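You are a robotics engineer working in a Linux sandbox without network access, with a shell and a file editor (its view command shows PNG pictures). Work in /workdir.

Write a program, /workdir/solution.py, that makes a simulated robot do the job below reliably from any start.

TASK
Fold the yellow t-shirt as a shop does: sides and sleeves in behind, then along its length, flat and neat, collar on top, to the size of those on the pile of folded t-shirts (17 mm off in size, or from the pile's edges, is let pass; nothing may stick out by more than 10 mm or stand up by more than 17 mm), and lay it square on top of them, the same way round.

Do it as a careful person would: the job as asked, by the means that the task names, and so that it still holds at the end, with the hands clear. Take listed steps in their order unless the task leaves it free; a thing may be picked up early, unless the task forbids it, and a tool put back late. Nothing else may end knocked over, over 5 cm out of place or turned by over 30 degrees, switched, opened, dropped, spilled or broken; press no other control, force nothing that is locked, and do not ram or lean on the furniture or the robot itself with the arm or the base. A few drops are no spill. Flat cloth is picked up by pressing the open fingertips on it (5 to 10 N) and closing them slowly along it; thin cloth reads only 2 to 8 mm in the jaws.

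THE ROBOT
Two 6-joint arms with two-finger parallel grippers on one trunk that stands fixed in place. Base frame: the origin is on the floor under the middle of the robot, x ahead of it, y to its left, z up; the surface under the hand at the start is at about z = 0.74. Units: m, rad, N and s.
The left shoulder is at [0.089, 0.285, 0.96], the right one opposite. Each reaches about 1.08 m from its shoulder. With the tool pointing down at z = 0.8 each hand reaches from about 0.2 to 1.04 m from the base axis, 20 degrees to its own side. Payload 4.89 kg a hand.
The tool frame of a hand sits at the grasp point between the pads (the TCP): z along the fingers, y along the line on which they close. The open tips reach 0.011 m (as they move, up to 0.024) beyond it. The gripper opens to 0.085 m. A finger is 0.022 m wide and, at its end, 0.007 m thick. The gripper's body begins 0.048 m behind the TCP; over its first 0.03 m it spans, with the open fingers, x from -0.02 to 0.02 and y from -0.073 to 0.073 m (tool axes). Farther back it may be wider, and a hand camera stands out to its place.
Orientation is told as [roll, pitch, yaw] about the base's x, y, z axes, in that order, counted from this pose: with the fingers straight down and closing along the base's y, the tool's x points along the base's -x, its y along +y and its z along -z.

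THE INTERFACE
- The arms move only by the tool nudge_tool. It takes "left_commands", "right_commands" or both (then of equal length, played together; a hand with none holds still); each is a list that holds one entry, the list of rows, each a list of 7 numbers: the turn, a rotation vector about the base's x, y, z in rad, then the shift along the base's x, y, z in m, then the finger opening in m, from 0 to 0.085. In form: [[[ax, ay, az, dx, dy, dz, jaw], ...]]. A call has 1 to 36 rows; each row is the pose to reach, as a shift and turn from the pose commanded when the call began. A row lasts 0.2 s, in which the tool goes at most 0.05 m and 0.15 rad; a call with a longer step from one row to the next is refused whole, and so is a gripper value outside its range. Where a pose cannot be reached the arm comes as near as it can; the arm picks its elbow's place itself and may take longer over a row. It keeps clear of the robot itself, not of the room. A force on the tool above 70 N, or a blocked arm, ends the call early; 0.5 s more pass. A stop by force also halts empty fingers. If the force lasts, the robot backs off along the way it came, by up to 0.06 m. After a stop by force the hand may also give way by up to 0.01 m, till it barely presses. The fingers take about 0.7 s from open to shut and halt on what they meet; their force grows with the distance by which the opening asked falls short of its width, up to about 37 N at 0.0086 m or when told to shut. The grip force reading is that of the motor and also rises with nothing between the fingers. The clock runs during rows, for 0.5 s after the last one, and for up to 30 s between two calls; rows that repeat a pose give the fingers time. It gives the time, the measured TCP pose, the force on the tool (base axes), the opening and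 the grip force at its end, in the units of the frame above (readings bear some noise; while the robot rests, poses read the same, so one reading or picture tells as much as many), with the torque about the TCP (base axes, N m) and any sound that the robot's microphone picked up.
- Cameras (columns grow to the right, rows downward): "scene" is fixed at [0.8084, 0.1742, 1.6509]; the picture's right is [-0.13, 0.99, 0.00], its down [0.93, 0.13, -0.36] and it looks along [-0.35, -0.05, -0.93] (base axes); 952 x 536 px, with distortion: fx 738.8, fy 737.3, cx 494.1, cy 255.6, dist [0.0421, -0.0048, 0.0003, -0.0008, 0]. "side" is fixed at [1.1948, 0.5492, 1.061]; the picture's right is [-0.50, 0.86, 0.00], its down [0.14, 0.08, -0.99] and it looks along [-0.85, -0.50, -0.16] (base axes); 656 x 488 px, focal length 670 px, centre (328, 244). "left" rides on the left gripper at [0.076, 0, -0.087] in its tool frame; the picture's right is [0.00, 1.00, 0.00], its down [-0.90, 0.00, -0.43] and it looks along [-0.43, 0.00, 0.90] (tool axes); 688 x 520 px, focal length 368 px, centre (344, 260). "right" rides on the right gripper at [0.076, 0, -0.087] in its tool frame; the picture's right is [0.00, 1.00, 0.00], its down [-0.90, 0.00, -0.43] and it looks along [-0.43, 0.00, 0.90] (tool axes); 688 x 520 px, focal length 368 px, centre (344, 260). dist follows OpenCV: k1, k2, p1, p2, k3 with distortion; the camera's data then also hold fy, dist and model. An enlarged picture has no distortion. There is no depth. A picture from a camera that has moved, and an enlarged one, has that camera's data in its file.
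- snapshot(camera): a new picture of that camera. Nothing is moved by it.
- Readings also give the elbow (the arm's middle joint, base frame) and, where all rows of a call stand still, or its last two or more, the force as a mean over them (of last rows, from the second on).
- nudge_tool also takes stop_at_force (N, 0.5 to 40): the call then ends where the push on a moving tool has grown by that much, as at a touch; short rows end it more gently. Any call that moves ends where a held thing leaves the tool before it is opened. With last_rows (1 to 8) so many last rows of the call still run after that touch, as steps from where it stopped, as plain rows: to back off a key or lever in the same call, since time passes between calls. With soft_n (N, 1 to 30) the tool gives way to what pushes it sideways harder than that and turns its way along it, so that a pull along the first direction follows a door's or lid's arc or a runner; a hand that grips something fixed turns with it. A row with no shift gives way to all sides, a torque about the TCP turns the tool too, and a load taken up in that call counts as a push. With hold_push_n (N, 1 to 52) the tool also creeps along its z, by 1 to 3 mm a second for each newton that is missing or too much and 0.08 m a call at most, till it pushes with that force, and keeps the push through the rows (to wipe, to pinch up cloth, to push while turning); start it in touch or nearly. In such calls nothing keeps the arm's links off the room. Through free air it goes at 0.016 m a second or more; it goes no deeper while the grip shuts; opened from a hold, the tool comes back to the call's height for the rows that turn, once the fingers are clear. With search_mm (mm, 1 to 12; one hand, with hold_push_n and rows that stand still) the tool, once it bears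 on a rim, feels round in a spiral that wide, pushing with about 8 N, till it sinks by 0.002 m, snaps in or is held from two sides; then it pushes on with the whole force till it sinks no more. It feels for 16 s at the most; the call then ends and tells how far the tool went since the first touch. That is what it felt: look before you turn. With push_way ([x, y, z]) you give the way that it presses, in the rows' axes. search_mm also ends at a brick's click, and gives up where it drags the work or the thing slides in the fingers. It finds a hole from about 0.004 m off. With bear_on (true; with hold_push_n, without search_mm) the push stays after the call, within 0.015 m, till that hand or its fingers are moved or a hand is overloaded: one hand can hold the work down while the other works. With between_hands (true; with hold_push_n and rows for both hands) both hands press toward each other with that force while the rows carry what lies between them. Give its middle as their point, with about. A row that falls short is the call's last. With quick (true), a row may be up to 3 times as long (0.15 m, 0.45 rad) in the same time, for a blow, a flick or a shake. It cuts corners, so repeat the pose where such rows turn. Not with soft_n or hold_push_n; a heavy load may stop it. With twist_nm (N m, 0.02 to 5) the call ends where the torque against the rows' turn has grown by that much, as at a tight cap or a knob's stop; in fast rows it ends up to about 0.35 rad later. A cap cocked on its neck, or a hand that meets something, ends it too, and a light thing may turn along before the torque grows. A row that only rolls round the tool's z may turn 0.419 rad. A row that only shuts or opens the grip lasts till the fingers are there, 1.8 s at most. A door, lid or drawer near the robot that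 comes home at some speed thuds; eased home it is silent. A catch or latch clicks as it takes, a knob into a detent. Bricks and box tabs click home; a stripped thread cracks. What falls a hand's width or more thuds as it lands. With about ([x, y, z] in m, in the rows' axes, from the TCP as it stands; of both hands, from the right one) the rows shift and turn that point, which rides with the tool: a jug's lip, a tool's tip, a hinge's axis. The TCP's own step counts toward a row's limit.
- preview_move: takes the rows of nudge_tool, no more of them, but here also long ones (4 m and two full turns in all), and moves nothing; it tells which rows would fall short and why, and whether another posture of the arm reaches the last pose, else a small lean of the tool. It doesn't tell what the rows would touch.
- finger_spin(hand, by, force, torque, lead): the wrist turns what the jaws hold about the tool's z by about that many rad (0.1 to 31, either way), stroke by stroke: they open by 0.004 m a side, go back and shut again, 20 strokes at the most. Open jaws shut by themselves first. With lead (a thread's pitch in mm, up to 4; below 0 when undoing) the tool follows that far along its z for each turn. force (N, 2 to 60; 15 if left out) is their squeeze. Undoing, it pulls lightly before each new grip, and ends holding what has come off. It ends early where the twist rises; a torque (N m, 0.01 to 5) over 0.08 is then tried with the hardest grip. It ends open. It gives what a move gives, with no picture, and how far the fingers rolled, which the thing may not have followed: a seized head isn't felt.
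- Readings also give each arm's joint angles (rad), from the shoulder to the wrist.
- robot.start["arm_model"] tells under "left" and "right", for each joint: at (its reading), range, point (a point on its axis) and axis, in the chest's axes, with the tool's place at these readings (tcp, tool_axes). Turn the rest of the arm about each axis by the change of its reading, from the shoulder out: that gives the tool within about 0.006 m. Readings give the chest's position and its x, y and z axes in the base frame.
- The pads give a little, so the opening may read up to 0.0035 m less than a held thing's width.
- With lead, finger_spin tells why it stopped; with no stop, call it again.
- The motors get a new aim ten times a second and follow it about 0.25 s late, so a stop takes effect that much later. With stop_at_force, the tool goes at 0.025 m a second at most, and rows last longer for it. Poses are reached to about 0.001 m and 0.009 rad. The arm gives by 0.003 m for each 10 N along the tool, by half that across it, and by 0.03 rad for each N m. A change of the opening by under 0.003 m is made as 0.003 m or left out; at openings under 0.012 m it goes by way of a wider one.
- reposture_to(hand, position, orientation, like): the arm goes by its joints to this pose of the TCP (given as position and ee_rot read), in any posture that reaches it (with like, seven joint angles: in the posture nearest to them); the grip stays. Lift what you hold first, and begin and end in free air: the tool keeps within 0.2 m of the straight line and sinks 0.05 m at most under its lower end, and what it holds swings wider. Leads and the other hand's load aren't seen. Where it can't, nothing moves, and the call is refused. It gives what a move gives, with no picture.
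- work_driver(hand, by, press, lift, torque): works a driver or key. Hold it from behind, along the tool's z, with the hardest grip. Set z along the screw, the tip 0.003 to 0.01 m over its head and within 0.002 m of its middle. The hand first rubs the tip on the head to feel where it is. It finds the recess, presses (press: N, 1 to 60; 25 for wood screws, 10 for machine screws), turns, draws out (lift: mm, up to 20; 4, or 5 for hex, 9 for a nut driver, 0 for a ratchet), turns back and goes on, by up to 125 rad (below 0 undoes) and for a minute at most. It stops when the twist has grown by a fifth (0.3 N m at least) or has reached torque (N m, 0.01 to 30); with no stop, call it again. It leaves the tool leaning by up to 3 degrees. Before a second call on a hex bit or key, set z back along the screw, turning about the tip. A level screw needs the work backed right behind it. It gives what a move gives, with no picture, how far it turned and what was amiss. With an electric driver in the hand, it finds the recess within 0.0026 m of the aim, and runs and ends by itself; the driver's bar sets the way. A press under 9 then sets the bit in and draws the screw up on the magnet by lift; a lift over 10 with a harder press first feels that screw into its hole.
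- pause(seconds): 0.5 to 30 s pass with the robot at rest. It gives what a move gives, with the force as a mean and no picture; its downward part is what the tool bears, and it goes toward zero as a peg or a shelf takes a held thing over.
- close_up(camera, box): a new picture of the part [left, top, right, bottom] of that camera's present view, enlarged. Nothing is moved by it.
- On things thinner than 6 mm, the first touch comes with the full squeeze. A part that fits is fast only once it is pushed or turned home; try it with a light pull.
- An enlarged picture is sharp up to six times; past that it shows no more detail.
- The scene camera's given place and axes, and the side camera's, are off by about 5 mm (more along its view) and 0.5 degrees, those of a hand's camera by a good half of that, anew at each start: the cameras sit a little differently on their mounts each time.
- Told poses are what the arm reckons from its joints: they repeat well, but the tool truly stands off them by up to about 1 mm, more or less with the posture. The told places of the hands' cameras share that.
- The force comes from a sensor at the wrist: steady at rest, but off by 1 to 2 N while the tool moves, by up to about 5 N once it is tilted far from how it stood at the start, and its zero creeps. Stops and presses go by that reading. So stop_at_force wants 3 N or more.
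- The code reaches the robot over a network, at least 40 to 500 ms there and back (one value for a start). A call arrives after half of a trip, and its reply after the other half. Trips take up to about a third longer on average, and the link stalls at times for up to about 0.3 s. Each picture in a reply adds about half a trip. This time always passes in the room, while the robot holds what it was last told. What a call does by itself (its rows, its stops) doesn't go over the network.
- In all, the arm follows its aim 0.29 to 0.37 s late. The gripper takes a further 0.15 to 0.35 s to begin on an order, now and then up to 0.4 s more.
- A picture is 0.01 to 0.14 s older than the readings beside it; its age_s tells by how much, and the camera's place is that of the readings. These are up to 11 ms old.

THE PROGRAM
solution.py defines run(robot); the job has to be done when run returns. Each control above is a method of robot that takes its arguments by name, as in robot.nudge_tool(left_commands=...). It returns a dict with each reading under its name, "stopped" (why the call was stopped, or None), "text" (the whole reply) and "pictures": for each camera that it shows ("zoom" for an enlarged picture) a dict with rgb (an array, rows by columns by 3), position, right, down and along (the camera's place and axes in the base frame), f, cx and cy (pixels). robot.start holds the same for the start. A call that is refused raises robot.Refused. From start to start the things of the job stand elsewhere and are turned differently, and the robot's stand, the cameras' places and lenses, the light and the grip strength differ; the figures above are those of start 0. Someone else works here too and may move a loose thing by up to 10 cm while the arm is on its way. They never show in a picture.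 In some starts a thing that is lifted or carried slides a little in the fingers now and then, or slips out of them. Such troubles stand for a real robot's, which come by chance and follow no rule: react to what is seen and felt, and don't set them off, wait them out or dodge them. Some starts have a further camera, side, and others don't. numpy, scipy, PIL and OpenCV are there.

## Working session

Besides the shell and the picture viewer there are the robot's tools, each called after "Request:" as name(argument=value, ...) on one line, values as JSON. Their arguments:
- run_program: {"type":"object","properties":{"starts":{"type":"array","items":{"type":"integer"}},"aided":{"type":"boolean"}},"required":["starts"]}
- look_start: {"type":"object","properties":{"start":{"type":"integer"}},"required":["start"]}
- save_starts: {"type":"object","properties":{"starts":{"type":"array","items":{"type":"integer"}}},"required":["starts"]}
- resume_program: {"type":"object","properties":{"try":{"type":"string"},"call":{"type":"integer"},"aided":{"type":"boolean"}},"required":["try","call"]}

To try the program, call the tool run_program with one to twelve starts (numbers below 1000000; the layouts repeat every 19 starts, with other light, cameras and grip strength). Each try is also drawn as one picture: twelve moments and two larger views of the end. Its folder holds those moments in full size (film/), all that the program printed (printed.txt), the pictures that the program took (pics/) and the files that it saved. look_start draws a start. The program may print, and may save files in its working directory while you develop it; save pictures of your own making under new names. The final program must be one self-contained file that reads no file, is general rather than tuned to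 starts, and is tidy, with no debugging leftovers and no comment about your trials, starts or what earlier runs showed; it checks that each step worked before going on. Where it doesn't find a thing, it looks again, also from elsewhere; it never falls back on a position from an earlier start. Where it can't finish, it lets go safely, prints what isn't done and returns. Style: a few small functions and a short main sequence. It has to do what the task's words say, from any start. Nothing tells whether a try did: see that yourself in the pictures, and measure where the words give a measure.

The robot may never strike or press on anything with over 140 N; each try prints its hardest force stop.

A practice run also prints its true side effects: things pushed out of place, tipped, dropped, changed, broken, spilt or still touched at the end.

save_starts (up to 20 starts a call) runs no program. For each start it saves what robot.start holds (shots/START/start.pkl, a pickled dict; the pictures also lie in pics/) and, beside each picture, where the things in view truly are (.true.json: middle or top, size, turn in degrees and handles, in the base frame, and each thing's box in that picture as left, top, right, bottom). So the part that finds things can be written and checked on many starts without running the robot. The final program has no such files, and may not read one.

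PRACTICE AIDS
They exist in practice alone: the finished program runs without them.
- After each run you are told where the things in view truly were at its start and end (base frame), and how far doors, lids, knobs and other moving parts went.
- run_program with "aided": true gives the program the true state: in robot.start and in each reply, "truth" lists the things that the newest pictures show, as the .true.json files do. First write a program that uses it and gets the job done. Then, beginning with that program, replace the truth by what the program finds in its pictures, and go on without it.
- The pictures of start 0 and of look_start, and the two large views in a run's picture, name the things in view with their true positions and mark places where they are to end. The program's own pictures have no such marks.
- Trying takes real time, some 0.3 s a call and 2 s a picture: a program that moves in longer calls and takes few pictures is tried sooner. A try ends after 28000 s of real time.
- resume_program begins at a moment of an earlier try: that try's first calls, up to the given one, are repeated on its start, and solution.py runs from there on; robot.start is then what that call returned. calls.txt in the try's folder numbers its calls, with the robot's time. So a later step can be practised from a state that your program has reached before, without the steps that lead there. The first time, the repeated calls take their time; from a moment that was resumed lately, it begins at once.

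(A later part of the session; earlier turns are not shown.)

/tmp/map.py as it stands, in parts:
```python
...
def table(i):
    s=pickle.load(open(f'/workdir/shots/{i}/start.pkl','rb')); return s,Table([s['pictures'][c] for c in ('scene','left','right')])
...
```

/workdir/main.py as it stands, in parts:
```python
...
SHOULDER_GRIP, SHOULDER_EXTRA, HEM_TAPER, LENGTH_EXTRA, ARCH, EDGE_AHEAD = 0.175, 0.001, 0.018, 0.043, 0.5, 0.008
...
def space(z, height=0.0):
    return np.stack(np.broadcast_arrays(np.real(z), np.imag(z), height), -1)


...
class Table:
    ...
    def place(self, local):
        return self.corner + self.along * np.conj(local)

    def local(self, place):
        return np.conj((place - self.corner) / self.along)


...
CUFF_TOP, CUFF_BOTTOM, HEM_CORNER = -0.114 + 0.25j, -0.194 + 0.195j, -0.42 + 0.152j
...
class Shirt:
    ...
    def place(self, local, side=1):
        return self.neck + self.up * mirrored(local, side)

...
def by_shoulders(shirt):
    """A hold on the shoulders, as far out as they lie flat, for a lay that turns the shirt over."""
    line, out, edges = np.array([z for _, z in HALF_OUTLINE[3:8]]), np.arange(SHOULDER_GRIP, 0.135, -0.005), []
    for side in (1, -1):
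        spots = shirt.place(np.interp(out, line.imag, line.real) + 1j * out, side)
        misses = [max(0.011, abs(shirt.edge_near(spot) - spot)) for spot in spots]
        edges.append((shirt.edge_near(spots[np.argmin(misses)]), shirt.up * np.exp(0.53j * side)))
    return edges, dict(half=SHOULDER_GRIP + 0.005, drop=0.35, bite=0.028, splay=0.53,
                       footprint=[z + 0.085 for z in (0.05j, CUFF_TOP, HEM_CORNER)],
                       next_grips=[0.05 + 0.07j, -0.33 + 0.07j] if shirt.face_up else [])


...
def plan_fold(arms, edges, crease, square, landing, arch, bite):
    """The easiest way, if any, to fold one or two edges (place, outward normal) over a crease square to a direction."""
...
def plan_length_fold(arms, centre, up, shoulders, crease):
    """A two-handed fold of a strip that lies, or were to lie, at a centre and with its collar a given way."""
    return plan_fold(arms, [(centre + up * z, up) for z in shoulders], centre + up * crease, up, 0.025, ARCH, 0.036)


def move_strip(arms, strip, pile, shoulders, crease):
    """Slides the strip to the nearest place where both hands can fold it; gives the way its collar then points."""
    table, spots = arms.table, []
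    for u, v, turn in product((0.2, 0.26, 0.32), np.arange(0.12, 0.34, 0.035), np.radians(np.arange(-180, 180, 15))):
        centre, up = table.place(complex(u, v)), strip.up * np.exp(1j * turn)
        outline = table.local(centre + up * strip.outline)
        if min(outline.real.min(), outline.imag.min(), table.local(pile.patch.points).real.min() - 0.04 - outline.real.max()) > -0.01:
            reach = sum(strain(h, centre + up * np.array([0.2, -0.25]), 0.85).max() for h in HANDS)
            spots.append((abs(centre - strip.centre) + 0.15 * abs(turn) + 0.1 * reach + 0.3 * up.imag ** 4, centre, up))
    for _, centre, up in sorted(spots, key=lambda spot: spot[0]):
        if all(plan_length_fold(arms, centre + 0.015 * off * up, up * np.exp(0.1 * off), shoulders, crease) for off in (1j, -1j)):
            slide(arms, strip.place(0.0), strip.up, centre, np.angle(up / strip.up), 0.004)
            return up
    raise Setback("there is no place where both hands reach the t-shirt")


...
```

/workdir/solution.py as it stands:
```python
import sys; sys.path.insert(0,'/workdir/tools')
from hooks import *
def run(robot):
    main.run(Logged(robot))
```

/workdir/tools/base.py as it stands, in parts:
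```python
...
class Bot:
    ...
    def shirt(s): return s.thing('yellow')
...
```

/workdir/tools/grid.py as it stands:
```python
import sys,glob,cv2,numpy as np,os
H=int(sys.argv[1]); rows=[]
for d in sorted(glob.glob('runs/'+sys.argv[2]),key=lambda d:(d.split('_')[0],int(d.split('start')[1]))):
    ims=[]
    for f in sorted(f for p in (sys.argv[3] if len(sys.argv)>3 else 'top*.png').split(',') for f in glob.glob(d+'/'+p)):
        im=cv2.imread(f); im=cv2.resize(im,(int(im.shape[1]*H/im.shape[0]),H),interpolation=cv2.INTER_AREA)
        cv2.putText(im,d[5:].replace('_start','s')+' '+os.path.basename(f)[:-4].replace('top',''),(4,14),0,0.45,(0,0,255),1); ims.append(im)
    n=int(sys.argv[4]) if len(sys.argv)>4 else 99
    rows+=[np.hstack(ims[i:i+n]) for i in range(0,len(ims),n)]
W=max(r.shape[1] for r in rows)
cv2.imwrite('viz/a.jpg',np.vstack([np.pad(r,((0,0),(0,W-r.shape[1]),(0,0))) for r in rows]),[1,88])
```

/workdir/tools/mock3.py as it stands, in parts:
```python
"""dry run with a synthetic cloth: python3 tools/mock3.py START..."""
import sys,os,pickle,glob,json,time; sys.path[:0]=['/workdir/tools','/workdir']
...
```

```bash
cd /workdir && python3 - <<'E'
s=open('main.py').read()
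a=s.index("    for u, v, turn in product((0.2, 0.26, 0.32)"); b=s.index("            reach = sum(strain")
s=s[:a]+'''    for u, v, turn in product(np.arange(0.2, 0.42, 0.04), np.arange(0.12, 0.34, 0.035), np.radians(np.arange(-180, 180, 15))):
        centre, up = table.place(complex(u, v)), strip.up * np.exp(1j * turn)
        outline = centre + up * strip.outline[::20]
        if min(table.local(outline).real.min(), table.local(outline).imag.min(), pile.patch.tree.query(space(outline))[0].min() - 0.06) > -0.01:
'''+s[b:]
open('main.py','w').write(s)
m=open('tools/mock3.py').read()
open('tools/mock3.py','w').write(m)
E
(timeout 560 python3 tools/mock3.py 6 5 > /tmp/m6.txt 2>&1 &) ; timeout 560 python3 tools/mock3.py 7 2 2>&1 | grep -v "NO OPTION\|MARKS\|RESULT\|onpile\|PILE\|lined\|SHIRT\|PINCH" | cut -c5-100; sleep 20; cat /tmp/m6.txt | grep -v "NO OPTION\|MARKS\|RESULT\|onpile\|PILE\|lined\|SHIRT\|PINCH" | cut -c5-100
```

```text
= 7 clock 225.6 cpu 26
   PLAN cost 1.79 end (0.5+0.25j) forward -5 grips {'left': ((0.399+0.084j), [-0.62, -0.05, -0.0
   PLAN cost 1.94 end (0.44+0.27j) forward -5 grips {'left': ((0.208+0.215j), [-1.36, 0.05, 0.01
   BOX strip 0.419 x 0.170 extent [-0.211 -0.094  0.094] top 0.813 local (0.315+0.281j)
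   SLIDE (0.31+0.28j) (0.28+0.22j) -2.62
   BOX bundle 0.252 x 0.172 extent [-0.126 -0.091  0.091] top 0.813 local (0.428+0.122j)
   SLIDE (0.42+0.13j) (0.46+0.44j) -1.86
= 2 clock 218.8 cpu 19
   PLAN cost 0.07 end (0.4+0.29j) forward 20 grips {'left': ((0.444+0.109j), [0.21, -0.0, -0.05]
   PLAN cost 0.34 end (0.4+0.29j) forward 15 grips {'left': ((0.151+0.135j), [-1.01, 0.04, 0.03]
   BOX strip 0.420 x 0.166 extent [-0.211 -0.093  0.093] top 0.813 local (0.279+0.258j)
   SLIDE (0.28+0.26j) (0.24+0.26j) 0.0
   BOX bundle 0.252 x 0.168 extent [-0.126 -0.09   0.09 ] top 0.813 local (0.065+0.214j)
   SLIDE (0.08+0.22j) (0.43+0.39j) 2.1
= 6 clock 252.5 cpu 26
   PLAN cost 0.22 end (0.22+0.27j) forward 160 grips {'left': ((0.337+0.045j), [0.06, -0.02, -0.
   PLAN cost 0.16 end (0.18+0.29j) forward 165 grips {'left': ((0.47+0.115j), [-1.34, -0.05, -0.
   PLAN cost 1.93 end (0.44+0.27j) forward -5 grips {'left': ((0.124+0.129j), [-1.84, 0.05, -0.0
   BOX strip 0.420 x 0.171 extent [-0.211 -0.095  0.096] top 0.813 local (0.315+0.281j)
   SLIDE (0.32+0.28j) (0.36+0.16j) -0.26
   BOX bundle 0.255 x 0.173 extent [-0.128 -0.092  0.092] top 0.813 local (0.176+0.122j)
   SLIDE (0.19+0.13j) (0.5+0.45j) 1.89
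= 5 clock 238.8 cpu 22
   PLAN cost 1.16 end (0.46+0.27j) forward 5 grips {'left': ((0.446+0.151j), [-0.3, 0.36, -0.16]
   PLAN cost 3.76 end (0.46+0.29j) forward 10 grips {'left': ((0.178+0.186j), [-1.54, 0.05, 0.0]
   BOX strip 0.420 x 0.168 extent [-0.21  -0.094  0.093] top 0.813 local (0.336+0.268j)
   SLIDE (0.34+0.27j) (0.32+0.12j) -2.88
   BOX bundle 0.254 x 0.169 extent [-0.127 -0.09   0.09 ] top 0.813 local (0.502+0.104j)
   SLIDE (0.49+0.11j) (0.38+0.23j) -2.1
```

```bash
cd /workdir && python3 - <<'E'
s=open('main.py').read()
def rep(a,b,n=1):
    global s
    assert s.count(a)==n,(a,s.count(a)); s=s.replace(a,b)
rep('''    return plan_fold(arms, [(centre + up * z, up) for z in shoulders], centre + up * crease, up, 0.025, ARCH, 0.036)''',
'''    landing = arms.table.local(centre + up * (2 * crease - np.conj(shoulders)))
    if min(landing.real.min(), landing.imag.min()) < -0.005:
        return None
    return plan_fold(arms, [(centre + up * z, up) for z in shoulders], centre + up * crease, up, 0.025, ARCH, 0.036)''')
rep("footprint=[z + 0.085 for z in (0.05j, CUFF_TOP, HEM_CORNER)],","footprint=[z + 0.085 for z in (0.05j, CUFF_TOP, HEM_CORNER)] + [-0.375 + 0.08j] * int(shirt.face_up),")
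open('main.py','w').write(s)
E
timeout 300 python3 tools/mock3.py 2 2>&1 | grep -v "NO OPTION\|MARKS\|RESULT\|onpile\|PILE\|lined\|SHIRT\|PINCH" | cut -c5-100
```

```text
= 2 clock 219.6 cpu 21
   PLAN cost 0.07 end (0.4+0.29j) forward 20 grips {'left': ((0.444+0.109j), [0.21, -0.0, -0.05]
   PLAN cost 1.13 end (0.4+0.31j) forward 25 grips {'left': ((0.151+0.135j), [-1.01, 0.04, 0.03]
   BOX strip 0.419 x 0.167 extent [-0.21  -0.093  0.093] top 0.813 local (0.286+0.257j)
   SLIDE (0.29+0.26j) (0.28+0.26j) -0.26
   BOX bundle 0.251 x 0.169 extent [-0.126 -0.09   0.09 ] top 0.813 local (0.141+0.144j)
   SLIDE (0.15+0.15j) (0.43+0.39j) 2.54
```

Request:
run_program(starts=[5,6,7,8,9,18], aided=true)

```text
start 5: the program ran to its end; ended at 245 s after 104 calls; force stops 0; side effects: none; picture: runs/039_start5/film.png
truly, at the start (base frame, m): yellow t-shirt middle [0.642, -0.463, 0.766], its own corners (two of the hem, then the upper outer ends) [[0.634, -0.479, 0.741], [0.695, -0.452, 0.741], [0.733, -0.434, 0.745], [0.562, -0.521, 0.741]], the middle of its top edge [0.757, -0.474, 0.741], 24% lying open
truly, at the end (base frame, m): yellow t-shirt middle [0.556, -0.398, 0.749], its own corners (two of the hem, then the upper outer ends) [[0.312, -0.448, 0.758], [0.444, -0.182, 0.724], [0.635, -0.446, 0.755], [0.616, -0.425, 0.775]], the middle of its top edge [0.722, -0.476, 0.742], 61% lying open

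start 6: the program ran to its end; ended at 257 s after 119 calls; force stops 0; side effects: none; picture: runs/039_start6/film.png
truly, at the start (base frame, m): yellow t-shirt middle [0.577, -0.101, 0.766], its own corners (two of the hem, then the upper outer ends) [[0.577, -0.12, 0.741], [0.62, -0.069, 0.741], [0.646, -0.036, 0.745], [0.531, -0.189, 0.741]], the middle of its top edge [0.685, -0.062, 0.741], 24% lying open
truly, at the end (base frame, m): yellow t-shirt middle [0.6, -0.085, 0.748], its own corners (two of the hem, then the upper outer ends) [[0.415, -0.159, 0.753], [0.39, -0.107, 0.759], [0.702, -0.114, 0.749], [0.714, -0.029, 0.775]], the middle of its top edge [0.789, -0.07, 0.742], 50% lying open

start 7: the program ran to its end; ended at 382 s after 166 calls; force stops 2, the hardest at 70 N; side effects: tee pile was pushed out of place; picture: runs/039_start7/film.png
truly, at the start (base frame, m): yellow t-shirt middle [0.575, -0.216, 0.766], its own corners (two of the hem, then the upper outer ends) [[0.563, -0.231, 0.741], [0.629, -0.218, 0.741], [0.67, -0.21, 0.745], [0.484, -0.254, 0.741]], the middle of its top edge [0.684, -0.255, 0.741], 24% lying open
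truly, at the end (base frame, m): yellow t-shirt middle [0.682, -0.479, 0.749], its own corners (two of the hem, then the upper outer ends) [[0.761, -0.29, 0.751], [0.787, -0.381, 0.756], [0.618, -0.49, 0.761], [0.66, -0.524, 0.771]], the middle of its top edge [0.533, -0.561, 0.742], 47% lying open

start 8: the program ran to its end; ended at 312 s after 155 calls; force stops 0; side effects: none; picture: runs/039_start8/film.png
truly, at the start (base frame, m): yellow t-shirt middle [0.655, -0.515, 0.766], its own corners (two of the hem, then the upper outer ends) [[0.657, -0.534, 0.741], [0.695, -0.479, 0.741], [0.719, -0.444, 0.745], [0.616, -0.606, 0.741]], the middle of its top edge [0.76, -0.467, 0.741], 24% lying open
truly, at the end (base frame, m): yellow t-shirt middle [0.696, -0.628, 0.75], its own corners (two of the hem, then the upper outer ends) [[0.874, -0.524, 0.753], [0.813, -0.7, 0.767], [0.614, -0.574, 0.748], [0.599, -0.661, 0.773]], the middle of its top edge [0.529, -0.591, 0.743], 44% lying open

start 9: the program ran to its end; ended at 624 s after 211 calls; force stops 0; side effects: none; picture: runs/039_start9/film.png
truly, at the start (base frame, m): yellow t-shirt middle [0.603, -0.528, 0.766], its own corners (two of the hem, then the upper outer ends) [[0.591, -0.543, 0.741], [0.657, -0.53, 0.741], [0.698, -0.522, 0.745], [0.512, -0.566, 0.741]], the middle of its top edge [0.712, -0.567, 0.741], 24% lying open
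truly, at the end (base frame, m): yellow t-shirt middle [0.568, -0.499, 0.749], its own corners (two of the hem, then the upper outer ends) [[0.388, -0.569, 0.772], [0.362, -0.401, 0.753], [0.653, -0.532, 0.756], [0.631, -0.55, 0.761]], the middle of its top edge [0.749, -0.522, 0.742], 54% lying open

start 18: the program ran to its end; ended at 316 s after 121 calls; force stops 0; side effects: none; picture: runs/039_start18/film.png
truly, at the start (base frame, m): yellow t-shirt middle [0.704, -0.427, 0.766], its own corners (two of the hem, then the upper outer ends) [[0.698, -0.445, 0.741], [0.755, -0.409, 0.741], [0.79, -0.385, 0.745], [0.633, -0.496, 0.741]], the middle of its top edge [0.819, -0.422, 0.741], 24% lying open
truly, at the end (base frame, m): yellow t-shirt middle [0.591, -0.518, 0.748], its own corners (two of the hem, then the upper outer ends) [[0.394, -0.507, 0.752], [0.402, -0.473, 0.756], [0.665, -0.565, 0.752], [0.659, -0.506, 0.762]], the middle of its top edge [0.777, -0.53, 0.742], 53% lying open
```

```bash
cd /workdir; cat > tools/sl.sh <<'E'
cd /workdir; for d in runs/$1; do echo "== $d"; grep -v "^\[\|   K \|^begin\|WHY\|NO OPTION\|${2:-XXXX}" $d/log.txt | uniq | cut -c4-${3:-140} | sed 's/ grips .*//'; done
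E
bash tools/sl.sh '039_start[567]' 'PINCH\|MARKS' 130; python3 tools/grid.py 250 '039_start[567]' 'top*.png' 9
```

```text
== runs/039_start5
PILE (0.915-0.391j) local (0.689+0.185j) yaw 153.8 size 0.219 0.176 h 0.038
SHIRT area 0.036 up False score 98 uneven 18.94 collar 0.55 at (0.41+0.25j) dir 75
PLAN cost 1.17 end (0.46+0.27j) forward 5
SHIRT area 0.101 up True score 182 uneven 10.33 collar 0.61 at (0.33+0.25j) dir 139
PLAN cost 3.95 end (0.46+0.29j) forward 10
SHIRT area 0.140 up False score 219 uneven 1.50 collar 0.55 at (0.32+0.27j) dir 11
PLAN cost 5.09 end (0.14+0.27j) forward 165
NOROOM let_go<lay_out<spread ({'left': {'span': 0.55, 'roll': 1.34, 'wall': 0.571, 'table': 0.05}, 'right': {'span': 0.395, 'ro
PRINT Setback: no room for a move
SHIRT area 0.144 up True score 310 uneven 0.69 collar 0.93 at (0.26+0.24j) dir 165
PLAN cost 20.69 end (0.46+0.23j) forward 20
SHIRT area 0.139 up False score 243 uneven 0.96 collar 0.71 at (0.32+0.18j) dir 25
SHIRT area 0.113 up False score 157 uneven 2.65 collar 0.63 at (0.3+0.21j) dir 23
PRINT Setback: a fold is out of reach
SHIRT area 0.113 up False score 158 uneven 2.67 collar 0.63 at (0.3+0.21j) dir 23
PRINT Setback: a fold is out of reach
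SHIRT area 0.113 up False score 158 uneven 2.66 collar 0.61 at (0.3+0.21j) dir 23
PRINT Setback: a fold is out of reach
SHIRT area 0.113 up False score 158 uneven 2.65 collar 0.63 at (0.3+0.21j) dir 23
SHIRT area 0.091 up False score 129 uneven 5.05 collar 0.55 at (0.29+0.17j) dir 24
PRINT Setback: a fold is out of reach
SHIRT area 0.091 up False score 128 uneven 5.04 collar 0.55 at (0.29+0.17j) dir 23
PRINT Setback: a fold is out of reach
SHIRT area 0.091 up False score 127 uneven 5.04 collar 0.55 at (0.29+0.17j) dir 23
PRINT Setback: a fold is out of reach
SHIRT area 0.091 up False score 129 uneven 5.04 collar 0.56 at (0.29+0.17j) dir 23
PRINT Setback: the sides do not lie folded in
== runs/039_start6
PILE (0.955-0.188j) local (0.725+0.238j) yaw -170.9 size 0.218 0.177 h 0.036
SHIRT area 0.036 up False score 99 uneven 18.94 collar 0.56 at (0.35+0.15j) dir 49
PLAN cost 0.21 end (0.22+0.27j) forward 160
SHIRT area 0.116 up False score 286 uneven 7.95 collar 0.93 at (0.33+0.22j) dir 27
PLAN cost 0.25 end (0.18+0.29j) forward 165
SHIRT area 0.140 up True score 258 uneven 1.74 collar 0.48 at (0.3+0.25j) dir 167
PLAN cost 1.93 end (0.44+0.27j) forward -5
SHIRT area 0.144 up False score 319 uneven 0.85 collar 0.89 at (0.32+0.27j) dir -5
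SHIRT area 0.109 up False score 212 uneven 3.97 collar 0.83 at (0.32+0.32j) dir -5
SHIRT area 0.079 up False score 120 uneven 7.77 collar 0.82 at (0.31+0.28j) dir -5
SHIRT area 0.076 up False score 114 uneven 7.71 collar 0.83 at (0.31+0.28j) dir -5
BOX strip 0.428 x 0.179 extent [-0.218 -0.102  0.093] top 0.775 local (0.312+0.277j)
SLIDE (0.31+0.28j) (0.36+0.12j) -0.26
SLIDE (0.36+0.14j) (0.36+0.12j) -0.26
PRINT Setback: the collar end does not fold over
== runs/039_start7
PILE (0.918-0.339j) local (0.684+0.293j) yaw -161.4 size 0.218 0.177 h 0.032
SHIRT area 0.034 up False score 96 uneven 18.94 collar 0.56 at (0.34+0.17j) dir 89
PLAN cost 1.13 end (0.48+0.27j) forward 0
SHIRT area 0.115 up False score 123 uneven 3.54 collar 0.49 at (0.32+0.26j) dir -116
PLAN cost 0.66 end (0.5+0.27j) forward -5
SHIRT area 0.096 up False score 230 uneven 7.65 collar 0.56 at (0.4+0.3j) dir 138
PLAN cost 1.51 end (0.44+0.27j) forward 0
SHIRT area 0.137 up False score 257 uneven 1.06 collar 0.68 at (0.3+0.27j) dir -0
PLAN cost 0.06 end (0.16+0.29j) forward 165
SHIRT area 0.136 up True score 328 uneven 0.63 collar 0.90 at (0.28+0.25j) dir 162
PLAN cost 1.77 end (0.44+0.27j) forward 0
SHIRT area 0.137 up False score 300 uneven 0.34 collar 0.90 at (0.31+0.27j) dir -2
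SHIRT area 0.103 up False score 212 uneven 4.45 collar 0.67 at (0.31+0.31j) dir -2
SHIRT area 0.077 up False score 121 uneven 6.95 collar 0.75 at (0.3+0.28j) dir 2
SHIRT area 0.075 up False score 109 uneven 7.47 collar 0.75 at (0.31+0.27j) dir 6
BOX strip 0.426 x 0.184 extent [-0.214 -0.097  0.097] top 0.788 local (0.312+0.273j)
SLIDE (0.31+0.27j) (0.28+0.22j) -2.88
BOX bundle 0.211 x 0.361 extent [-0.114 -0.205  0.183] top 0.788 local (0.249+0.221j)
PILE (0.918-0.339j) local (0.684+0.293j) yaw -161.9 size 0.217 0.176 h 0.034
SLIDE (0.23+0.22j) (0.46+0.44j) -1.4
SLIDE (0.45+0.42j) (0.46+0.44j) -0.1
BOX lined 0.170 x 0.346 extent [-0.2   -0.19   0.174] top 0.788 local (0.459+0.456j)
PRINT Setback: stopped in row 4 (right hand): the force on the tool passed its limit at 70 N (the readings are from after the s
BOX lined 0.170 x 0.345 extent [-0.2   -0.188  0.174] top 0.788 local (0.458+0.456j)
PRINT Setback: a hand fell short of its aim
SLIDE (0.45+0.45j) (0.46+0.44j) 0.09
BOX lined 0.172 x 0.296 extent [-0.207 -0.164  0.151] top 0.788 local (0.453+0.466j)
PRINT Setback: stopped in row 5 (right hand): the force on the tool passed its limit at 70 N (the readings are from after the s
PRINT Setback: the t-shirt does not get onto the pile
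```

View /workdir/viz/a.jpg

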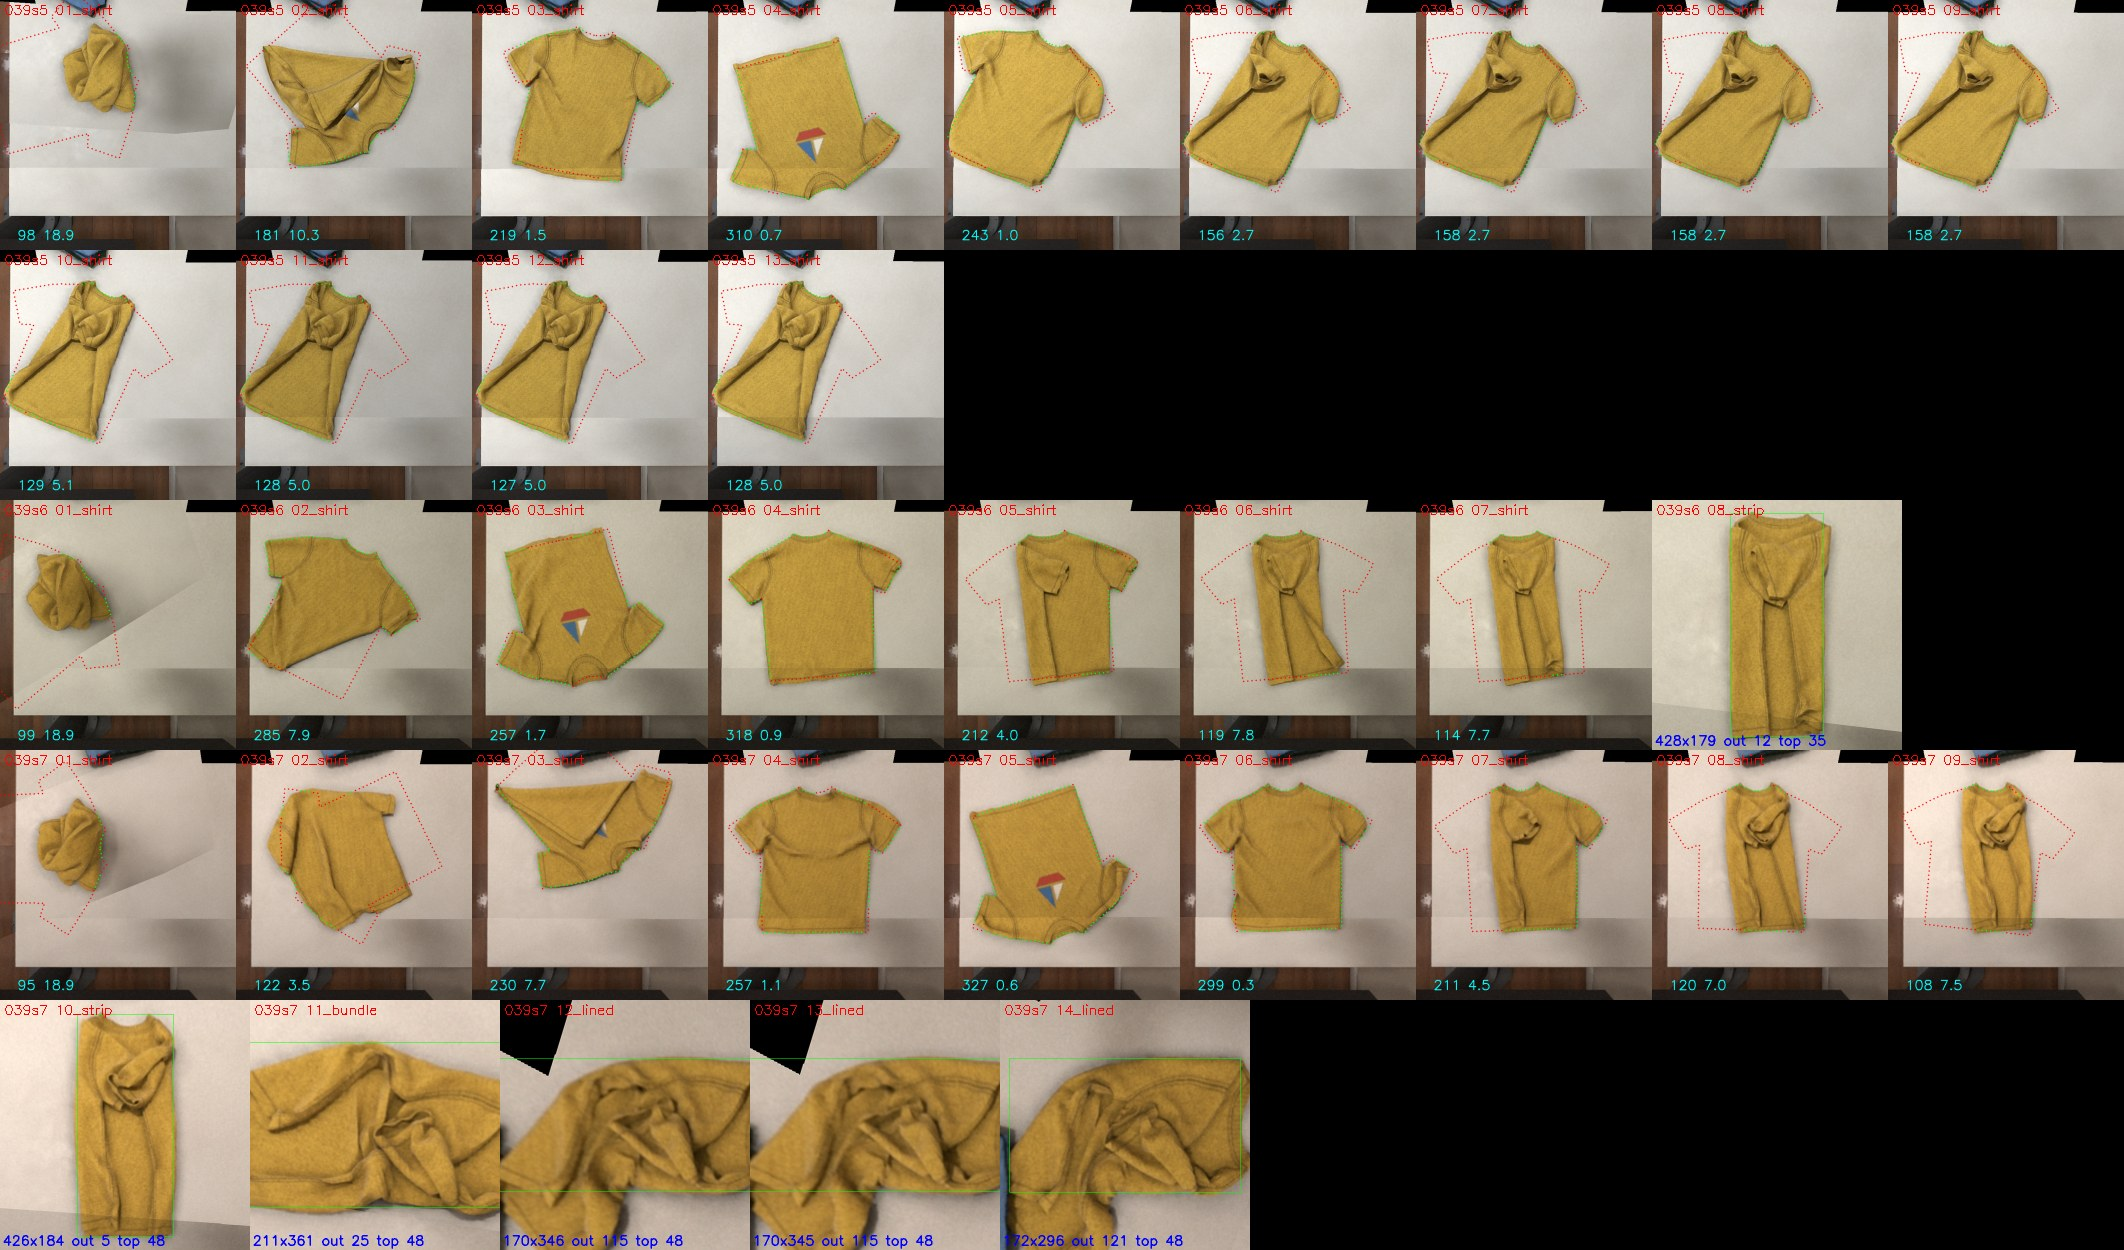

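```bash
cd /workdir && bash tools/sl.sh '039_start8' 'PINCH\|MARKS' 130;bash tools/sl.sh '039_start9' 'PINCH\|MARKS' 130;bash tools/sl.sh '039_start18' 'PINCH\|MARKS' 130; python3 tools/grid.py 230 '039_start[891]*' 'top*.png' 10
```

```text
== runs/039_start8
PILE (0.977-0.524j) local (0.691+0.274j) yaw 166.9 size 0.219 0.180 h 0.032
SHIRT area 0.035 up False score 98 uneven 18.94 collar 0.55 at (0.37+0.26j) dir 45
PLAN cost 2.80 end (0.46+0.25j) forward -5
PRINT Setback: a hand fell short of its aim
SHIRT area 0.056 up False score 110 uneven 12.32 collar 0.04 at (0.16+0.28j) dir -32
PLAN cost 1.09 end (0.42+0.27j) forward 5
SHIRT area 0.106 up False score 123 uneven 4.99 collar 0.58 at (0.32+0.25j) dir -160
PLAN cost 1.07 end (0.42+0.27j) forward 5
SHIRT area 0.107 up False score 125 uneven 4.14 collar 0.56 at (0.3+0.27j) dir -166
PLAN cost 1.47 end (0.42+0.27j) forward 5
SHIRT area 0.104 up False score 282 uneven 7.66 collar 0.93 at (0.31+0.25j) dir -139
PLAN cost 2.15 end (0.42+0.27j) forward 5
SHIRT area 0.144 up False score 319 uneven 0.95 collar 0.92 at (0.3+0.28j) dir 5
SHIRT area 0.114 up False score 220 uneven 3.04 collar 0.80 at (0.29+0.31j) dir 4
SHIRT area 0.080 up False score 122 uneven 7.53 collar 0.83 at (0.27+0.27j) dir 10
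SHIRT area 0.078 up False score 121 uneven 7.45 collar 0.83 at (0.28+0.27j) dir 13
BOX strip 0.440 x 0.186 extent [-0.221 -0.108  0.107] top 0.789 local (0.293+0.27j)
SLIDE (0.29+0.27j) (0.32+0.19j) -2.62
BOX bundle 0.220 x 0.386 extent [-0.17  -0.2    0.237] top 0.785 local (0.33+0.181j)
PILE (0.979-0.524j) local (0.693+0.274j) yaw 167.0 size 0.222 0.182 h 0.028
SLIDE (0.31+0.18j) (0.4+0.39j) -1.89
SLIDE (0.4+0.35j) (0.4+0.39j) 0.07
SLIDE (0.39+0.38j) (0.4+0.39j) 0.14
BOX lined 0.161 x 0.317 extent [-0.205 -0.168  0.191] top 0.786 local (0.39+0.399j)
PRINT Setback: the pile is out of reach from where the t-shirt lies
BOX lined 0.161 x 0.314 extent [-0.206 -0.166  0.191] top 0.786 local (0.389+0.398j)
PRINT Setback: the pile is out of reach from where the t-shirt lies
BOX lined 0.161 x 0.317 extent [-0.205 -0.168  0.19 ] top 0.786 local (0.39+0.399j)
PRINT Setback: the pile is out of reach from where the t-shirt lies
PRINT Setback: the t-shirt does not get onto the pile
== runs/039_start9
PILE (0.931-0.454j) local (0.697+0.2j) yaw -163.2 size 0.218 0.177 h 0.028
SHIRT area 0.035 up False score 98 uneven 18.94 collar 0.55 at (0.37+0.27j) dir 89
SLIDE (0.37+0.27j) (0.22+0.22j) 0.0
SHIRT area 0.036 up False score 100 uneven 18.94 collar 0.50 at (0.22+0.22j) dir 86
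SLIDE (0.22+0.22j) (0.26+0.28j) 0.0
SHIRT area 0.036 up False score 99 uneven 18.94 collar 0.48 at (0.26+0.27j) dir 87
SLIDE (0.26+0.27j) (0.22+0.22j) 0.52
SHIRT area 0.037 up False score 106 uneven 18.94 collar 0.53 at (0.22+0.22j) dir 58
PLAN cost 3.76 end (0.48+0.23j) forward 15
NOROOM lay_out<spread ({'left': {'span': 0.733, 'roll': 0.92, 'wall': 0.656, 'table': 0.05}, 'right': {'span': 0.466, 'roll': 2
PRINT Setback: no room for a move
SHIRT area 0.033 up False score 111 uneven 18.94 collar 0.75 at (0.16+0.15j) dir -157
SLIDE (0.16+0.15j) (0.22+0.22j) 0.0
SHIRT area 0.034 up False score 120 uneven 18.94 collar 0.62 at (0.21+0.22j) dir 2
PLAN cost 2.02 end (0.5+0.25j) forward 5
SHIRT area 0.087 up False score 227 uneven 10.07 collar 0.94 at (0.42+0.24j) dir 124
SLIDE (0.42+0.24j) (0.22+0.22j) -1.05
SHIRT area 0.074 up False score 155 uneven 11.60 collar 0.95 at (0.25+0.23j) dir 137
SLIDE (0.25+0.23j) (0.22+0.22j) -1.05
SHIRT area 0.072 up False score 139 uneven 11.50 collar 0.93 at (0.22+0.22j) dir -178
SLIDE (0.22+0.22j) (0.22+0.22j) 1.05
SHIRT area 0.074 up False score 156 uneven 11.71 collar 0.90 at (0.21+0.21j) dir 152
PLAN cost 6.32 end (0.14+0.25j) forward -180
SHIRT area 0.125 up True score 205 uneven 1.46 collar 0.92 at (0.28+0.27j) dir 171
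PLAN cost 9.69 end (0.46+0.23j) forward 5
SHIRT area 0.127 up False score 236 uneven 1.91 collar 0.43 at (0.32+0.22j) dir 8
PLAN cost 13.05 end (0.2+0.23j) forward 170
SHIRT area 0.134 up True score 283 uneven 0.83 collar 0.91 at (0.33+0.2j) dir 167
PLAN cost 5.15 end (0.46+0.25j) forward 5
SHIRT area 0.132 up False score 255 uneven 0.78 collar 0.89 at (0.32+0.24j) dir 8
SHIRT area 0.106 up False score 160 uneven 3.44 collar 0.76 at (0.31+0.27j) dir 7
SHIRT area 0.104 up False score 156 uneven 3.64 collar 0.76 at (0.31+0.27j) dir 7
SHIRT area 0.082 up False score 139 uneven 6.52 collar 0.83 at (0.31+0.24j) dir 6
SHIRT area 0.079 up False score 136 uneven 6.32 collar 0.83 at (0.31+0.24j) dir 6
BOX strip 0.424 x 0.197 extent [-0.219 -0.112  0.104] top 0.793 local (0.321+0.24j)
PRINT Setback: there is no place where both hands reach the t-shirt
PRINT Setback: the collar end does not fold over
== runs/039_start18
PILE (0.917-0.532j) local (0.631+0.282j) yaw -179.3 size 0.217 0.178 h 0.032
SHIRT area 0.034 up False score 94 uneven 18.94 collar 0.57 at (0.42+0.17j) dir 67
PLAN cost 2.87 end (0.44+0.25j) forward 5
SHIRT area 0.096 up True score 200 uneven 10.99 collar 0.81 at (0.32+0.25j) dir 137
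PLAN cost 4.38 end (0.42+0.27j) forward 5
SHIRT area 0.132 up False score 200 uneven 1.75 collar 0.56 at (0.3+0.24j) dir 3
PLAN cost 7.67 end (0.12+0.27j) forward 170
NOROOM let_go<lay_out<spread ({'left': {'span': 0.597, 'roll': 1.49, 'wall': 0.575, 'table': 0.05}, 'right': {'span': 0.431, 'r
PRINT Setback: no room for a move
SHIRT area 0.135 up True score 304 uneven 0.48 collar 0.89 at (0.26+0.24j) dir 164
PLAN cost 3.74 end (0.42+0.27j) forward 5
SHIRT area 0.131 up False score 243 uneven 0.87 collar 0.89 at (0.3+0.26j) dir 4
SHIRT area 0.112 up False score 199 uneven 2.84 collar 0.67 at (0.28+0.28j) dir 4
SHIRT area 0.103 up False score 176 uneven 3.67 collar 0.69 at (0.29+0.29j) dir 4
SHIRT area 0.092 up False score 139 uneven 4.82 collar 0.67 at (0.28+0.28j) dir 3
SHIRT area 0.078 up False score 110 uneven 8.00 collar 0.70 at (0.3+0.26j) dir 5
BOX strip 0.426 x 0.192 extent [-0.218 -0.109  0.105] top 0.775 local (0.299+0.264j)
PRINT Setback: there is no place where both hands reach the t-shirt
PRINT Setback: the collar end does not fold over
```

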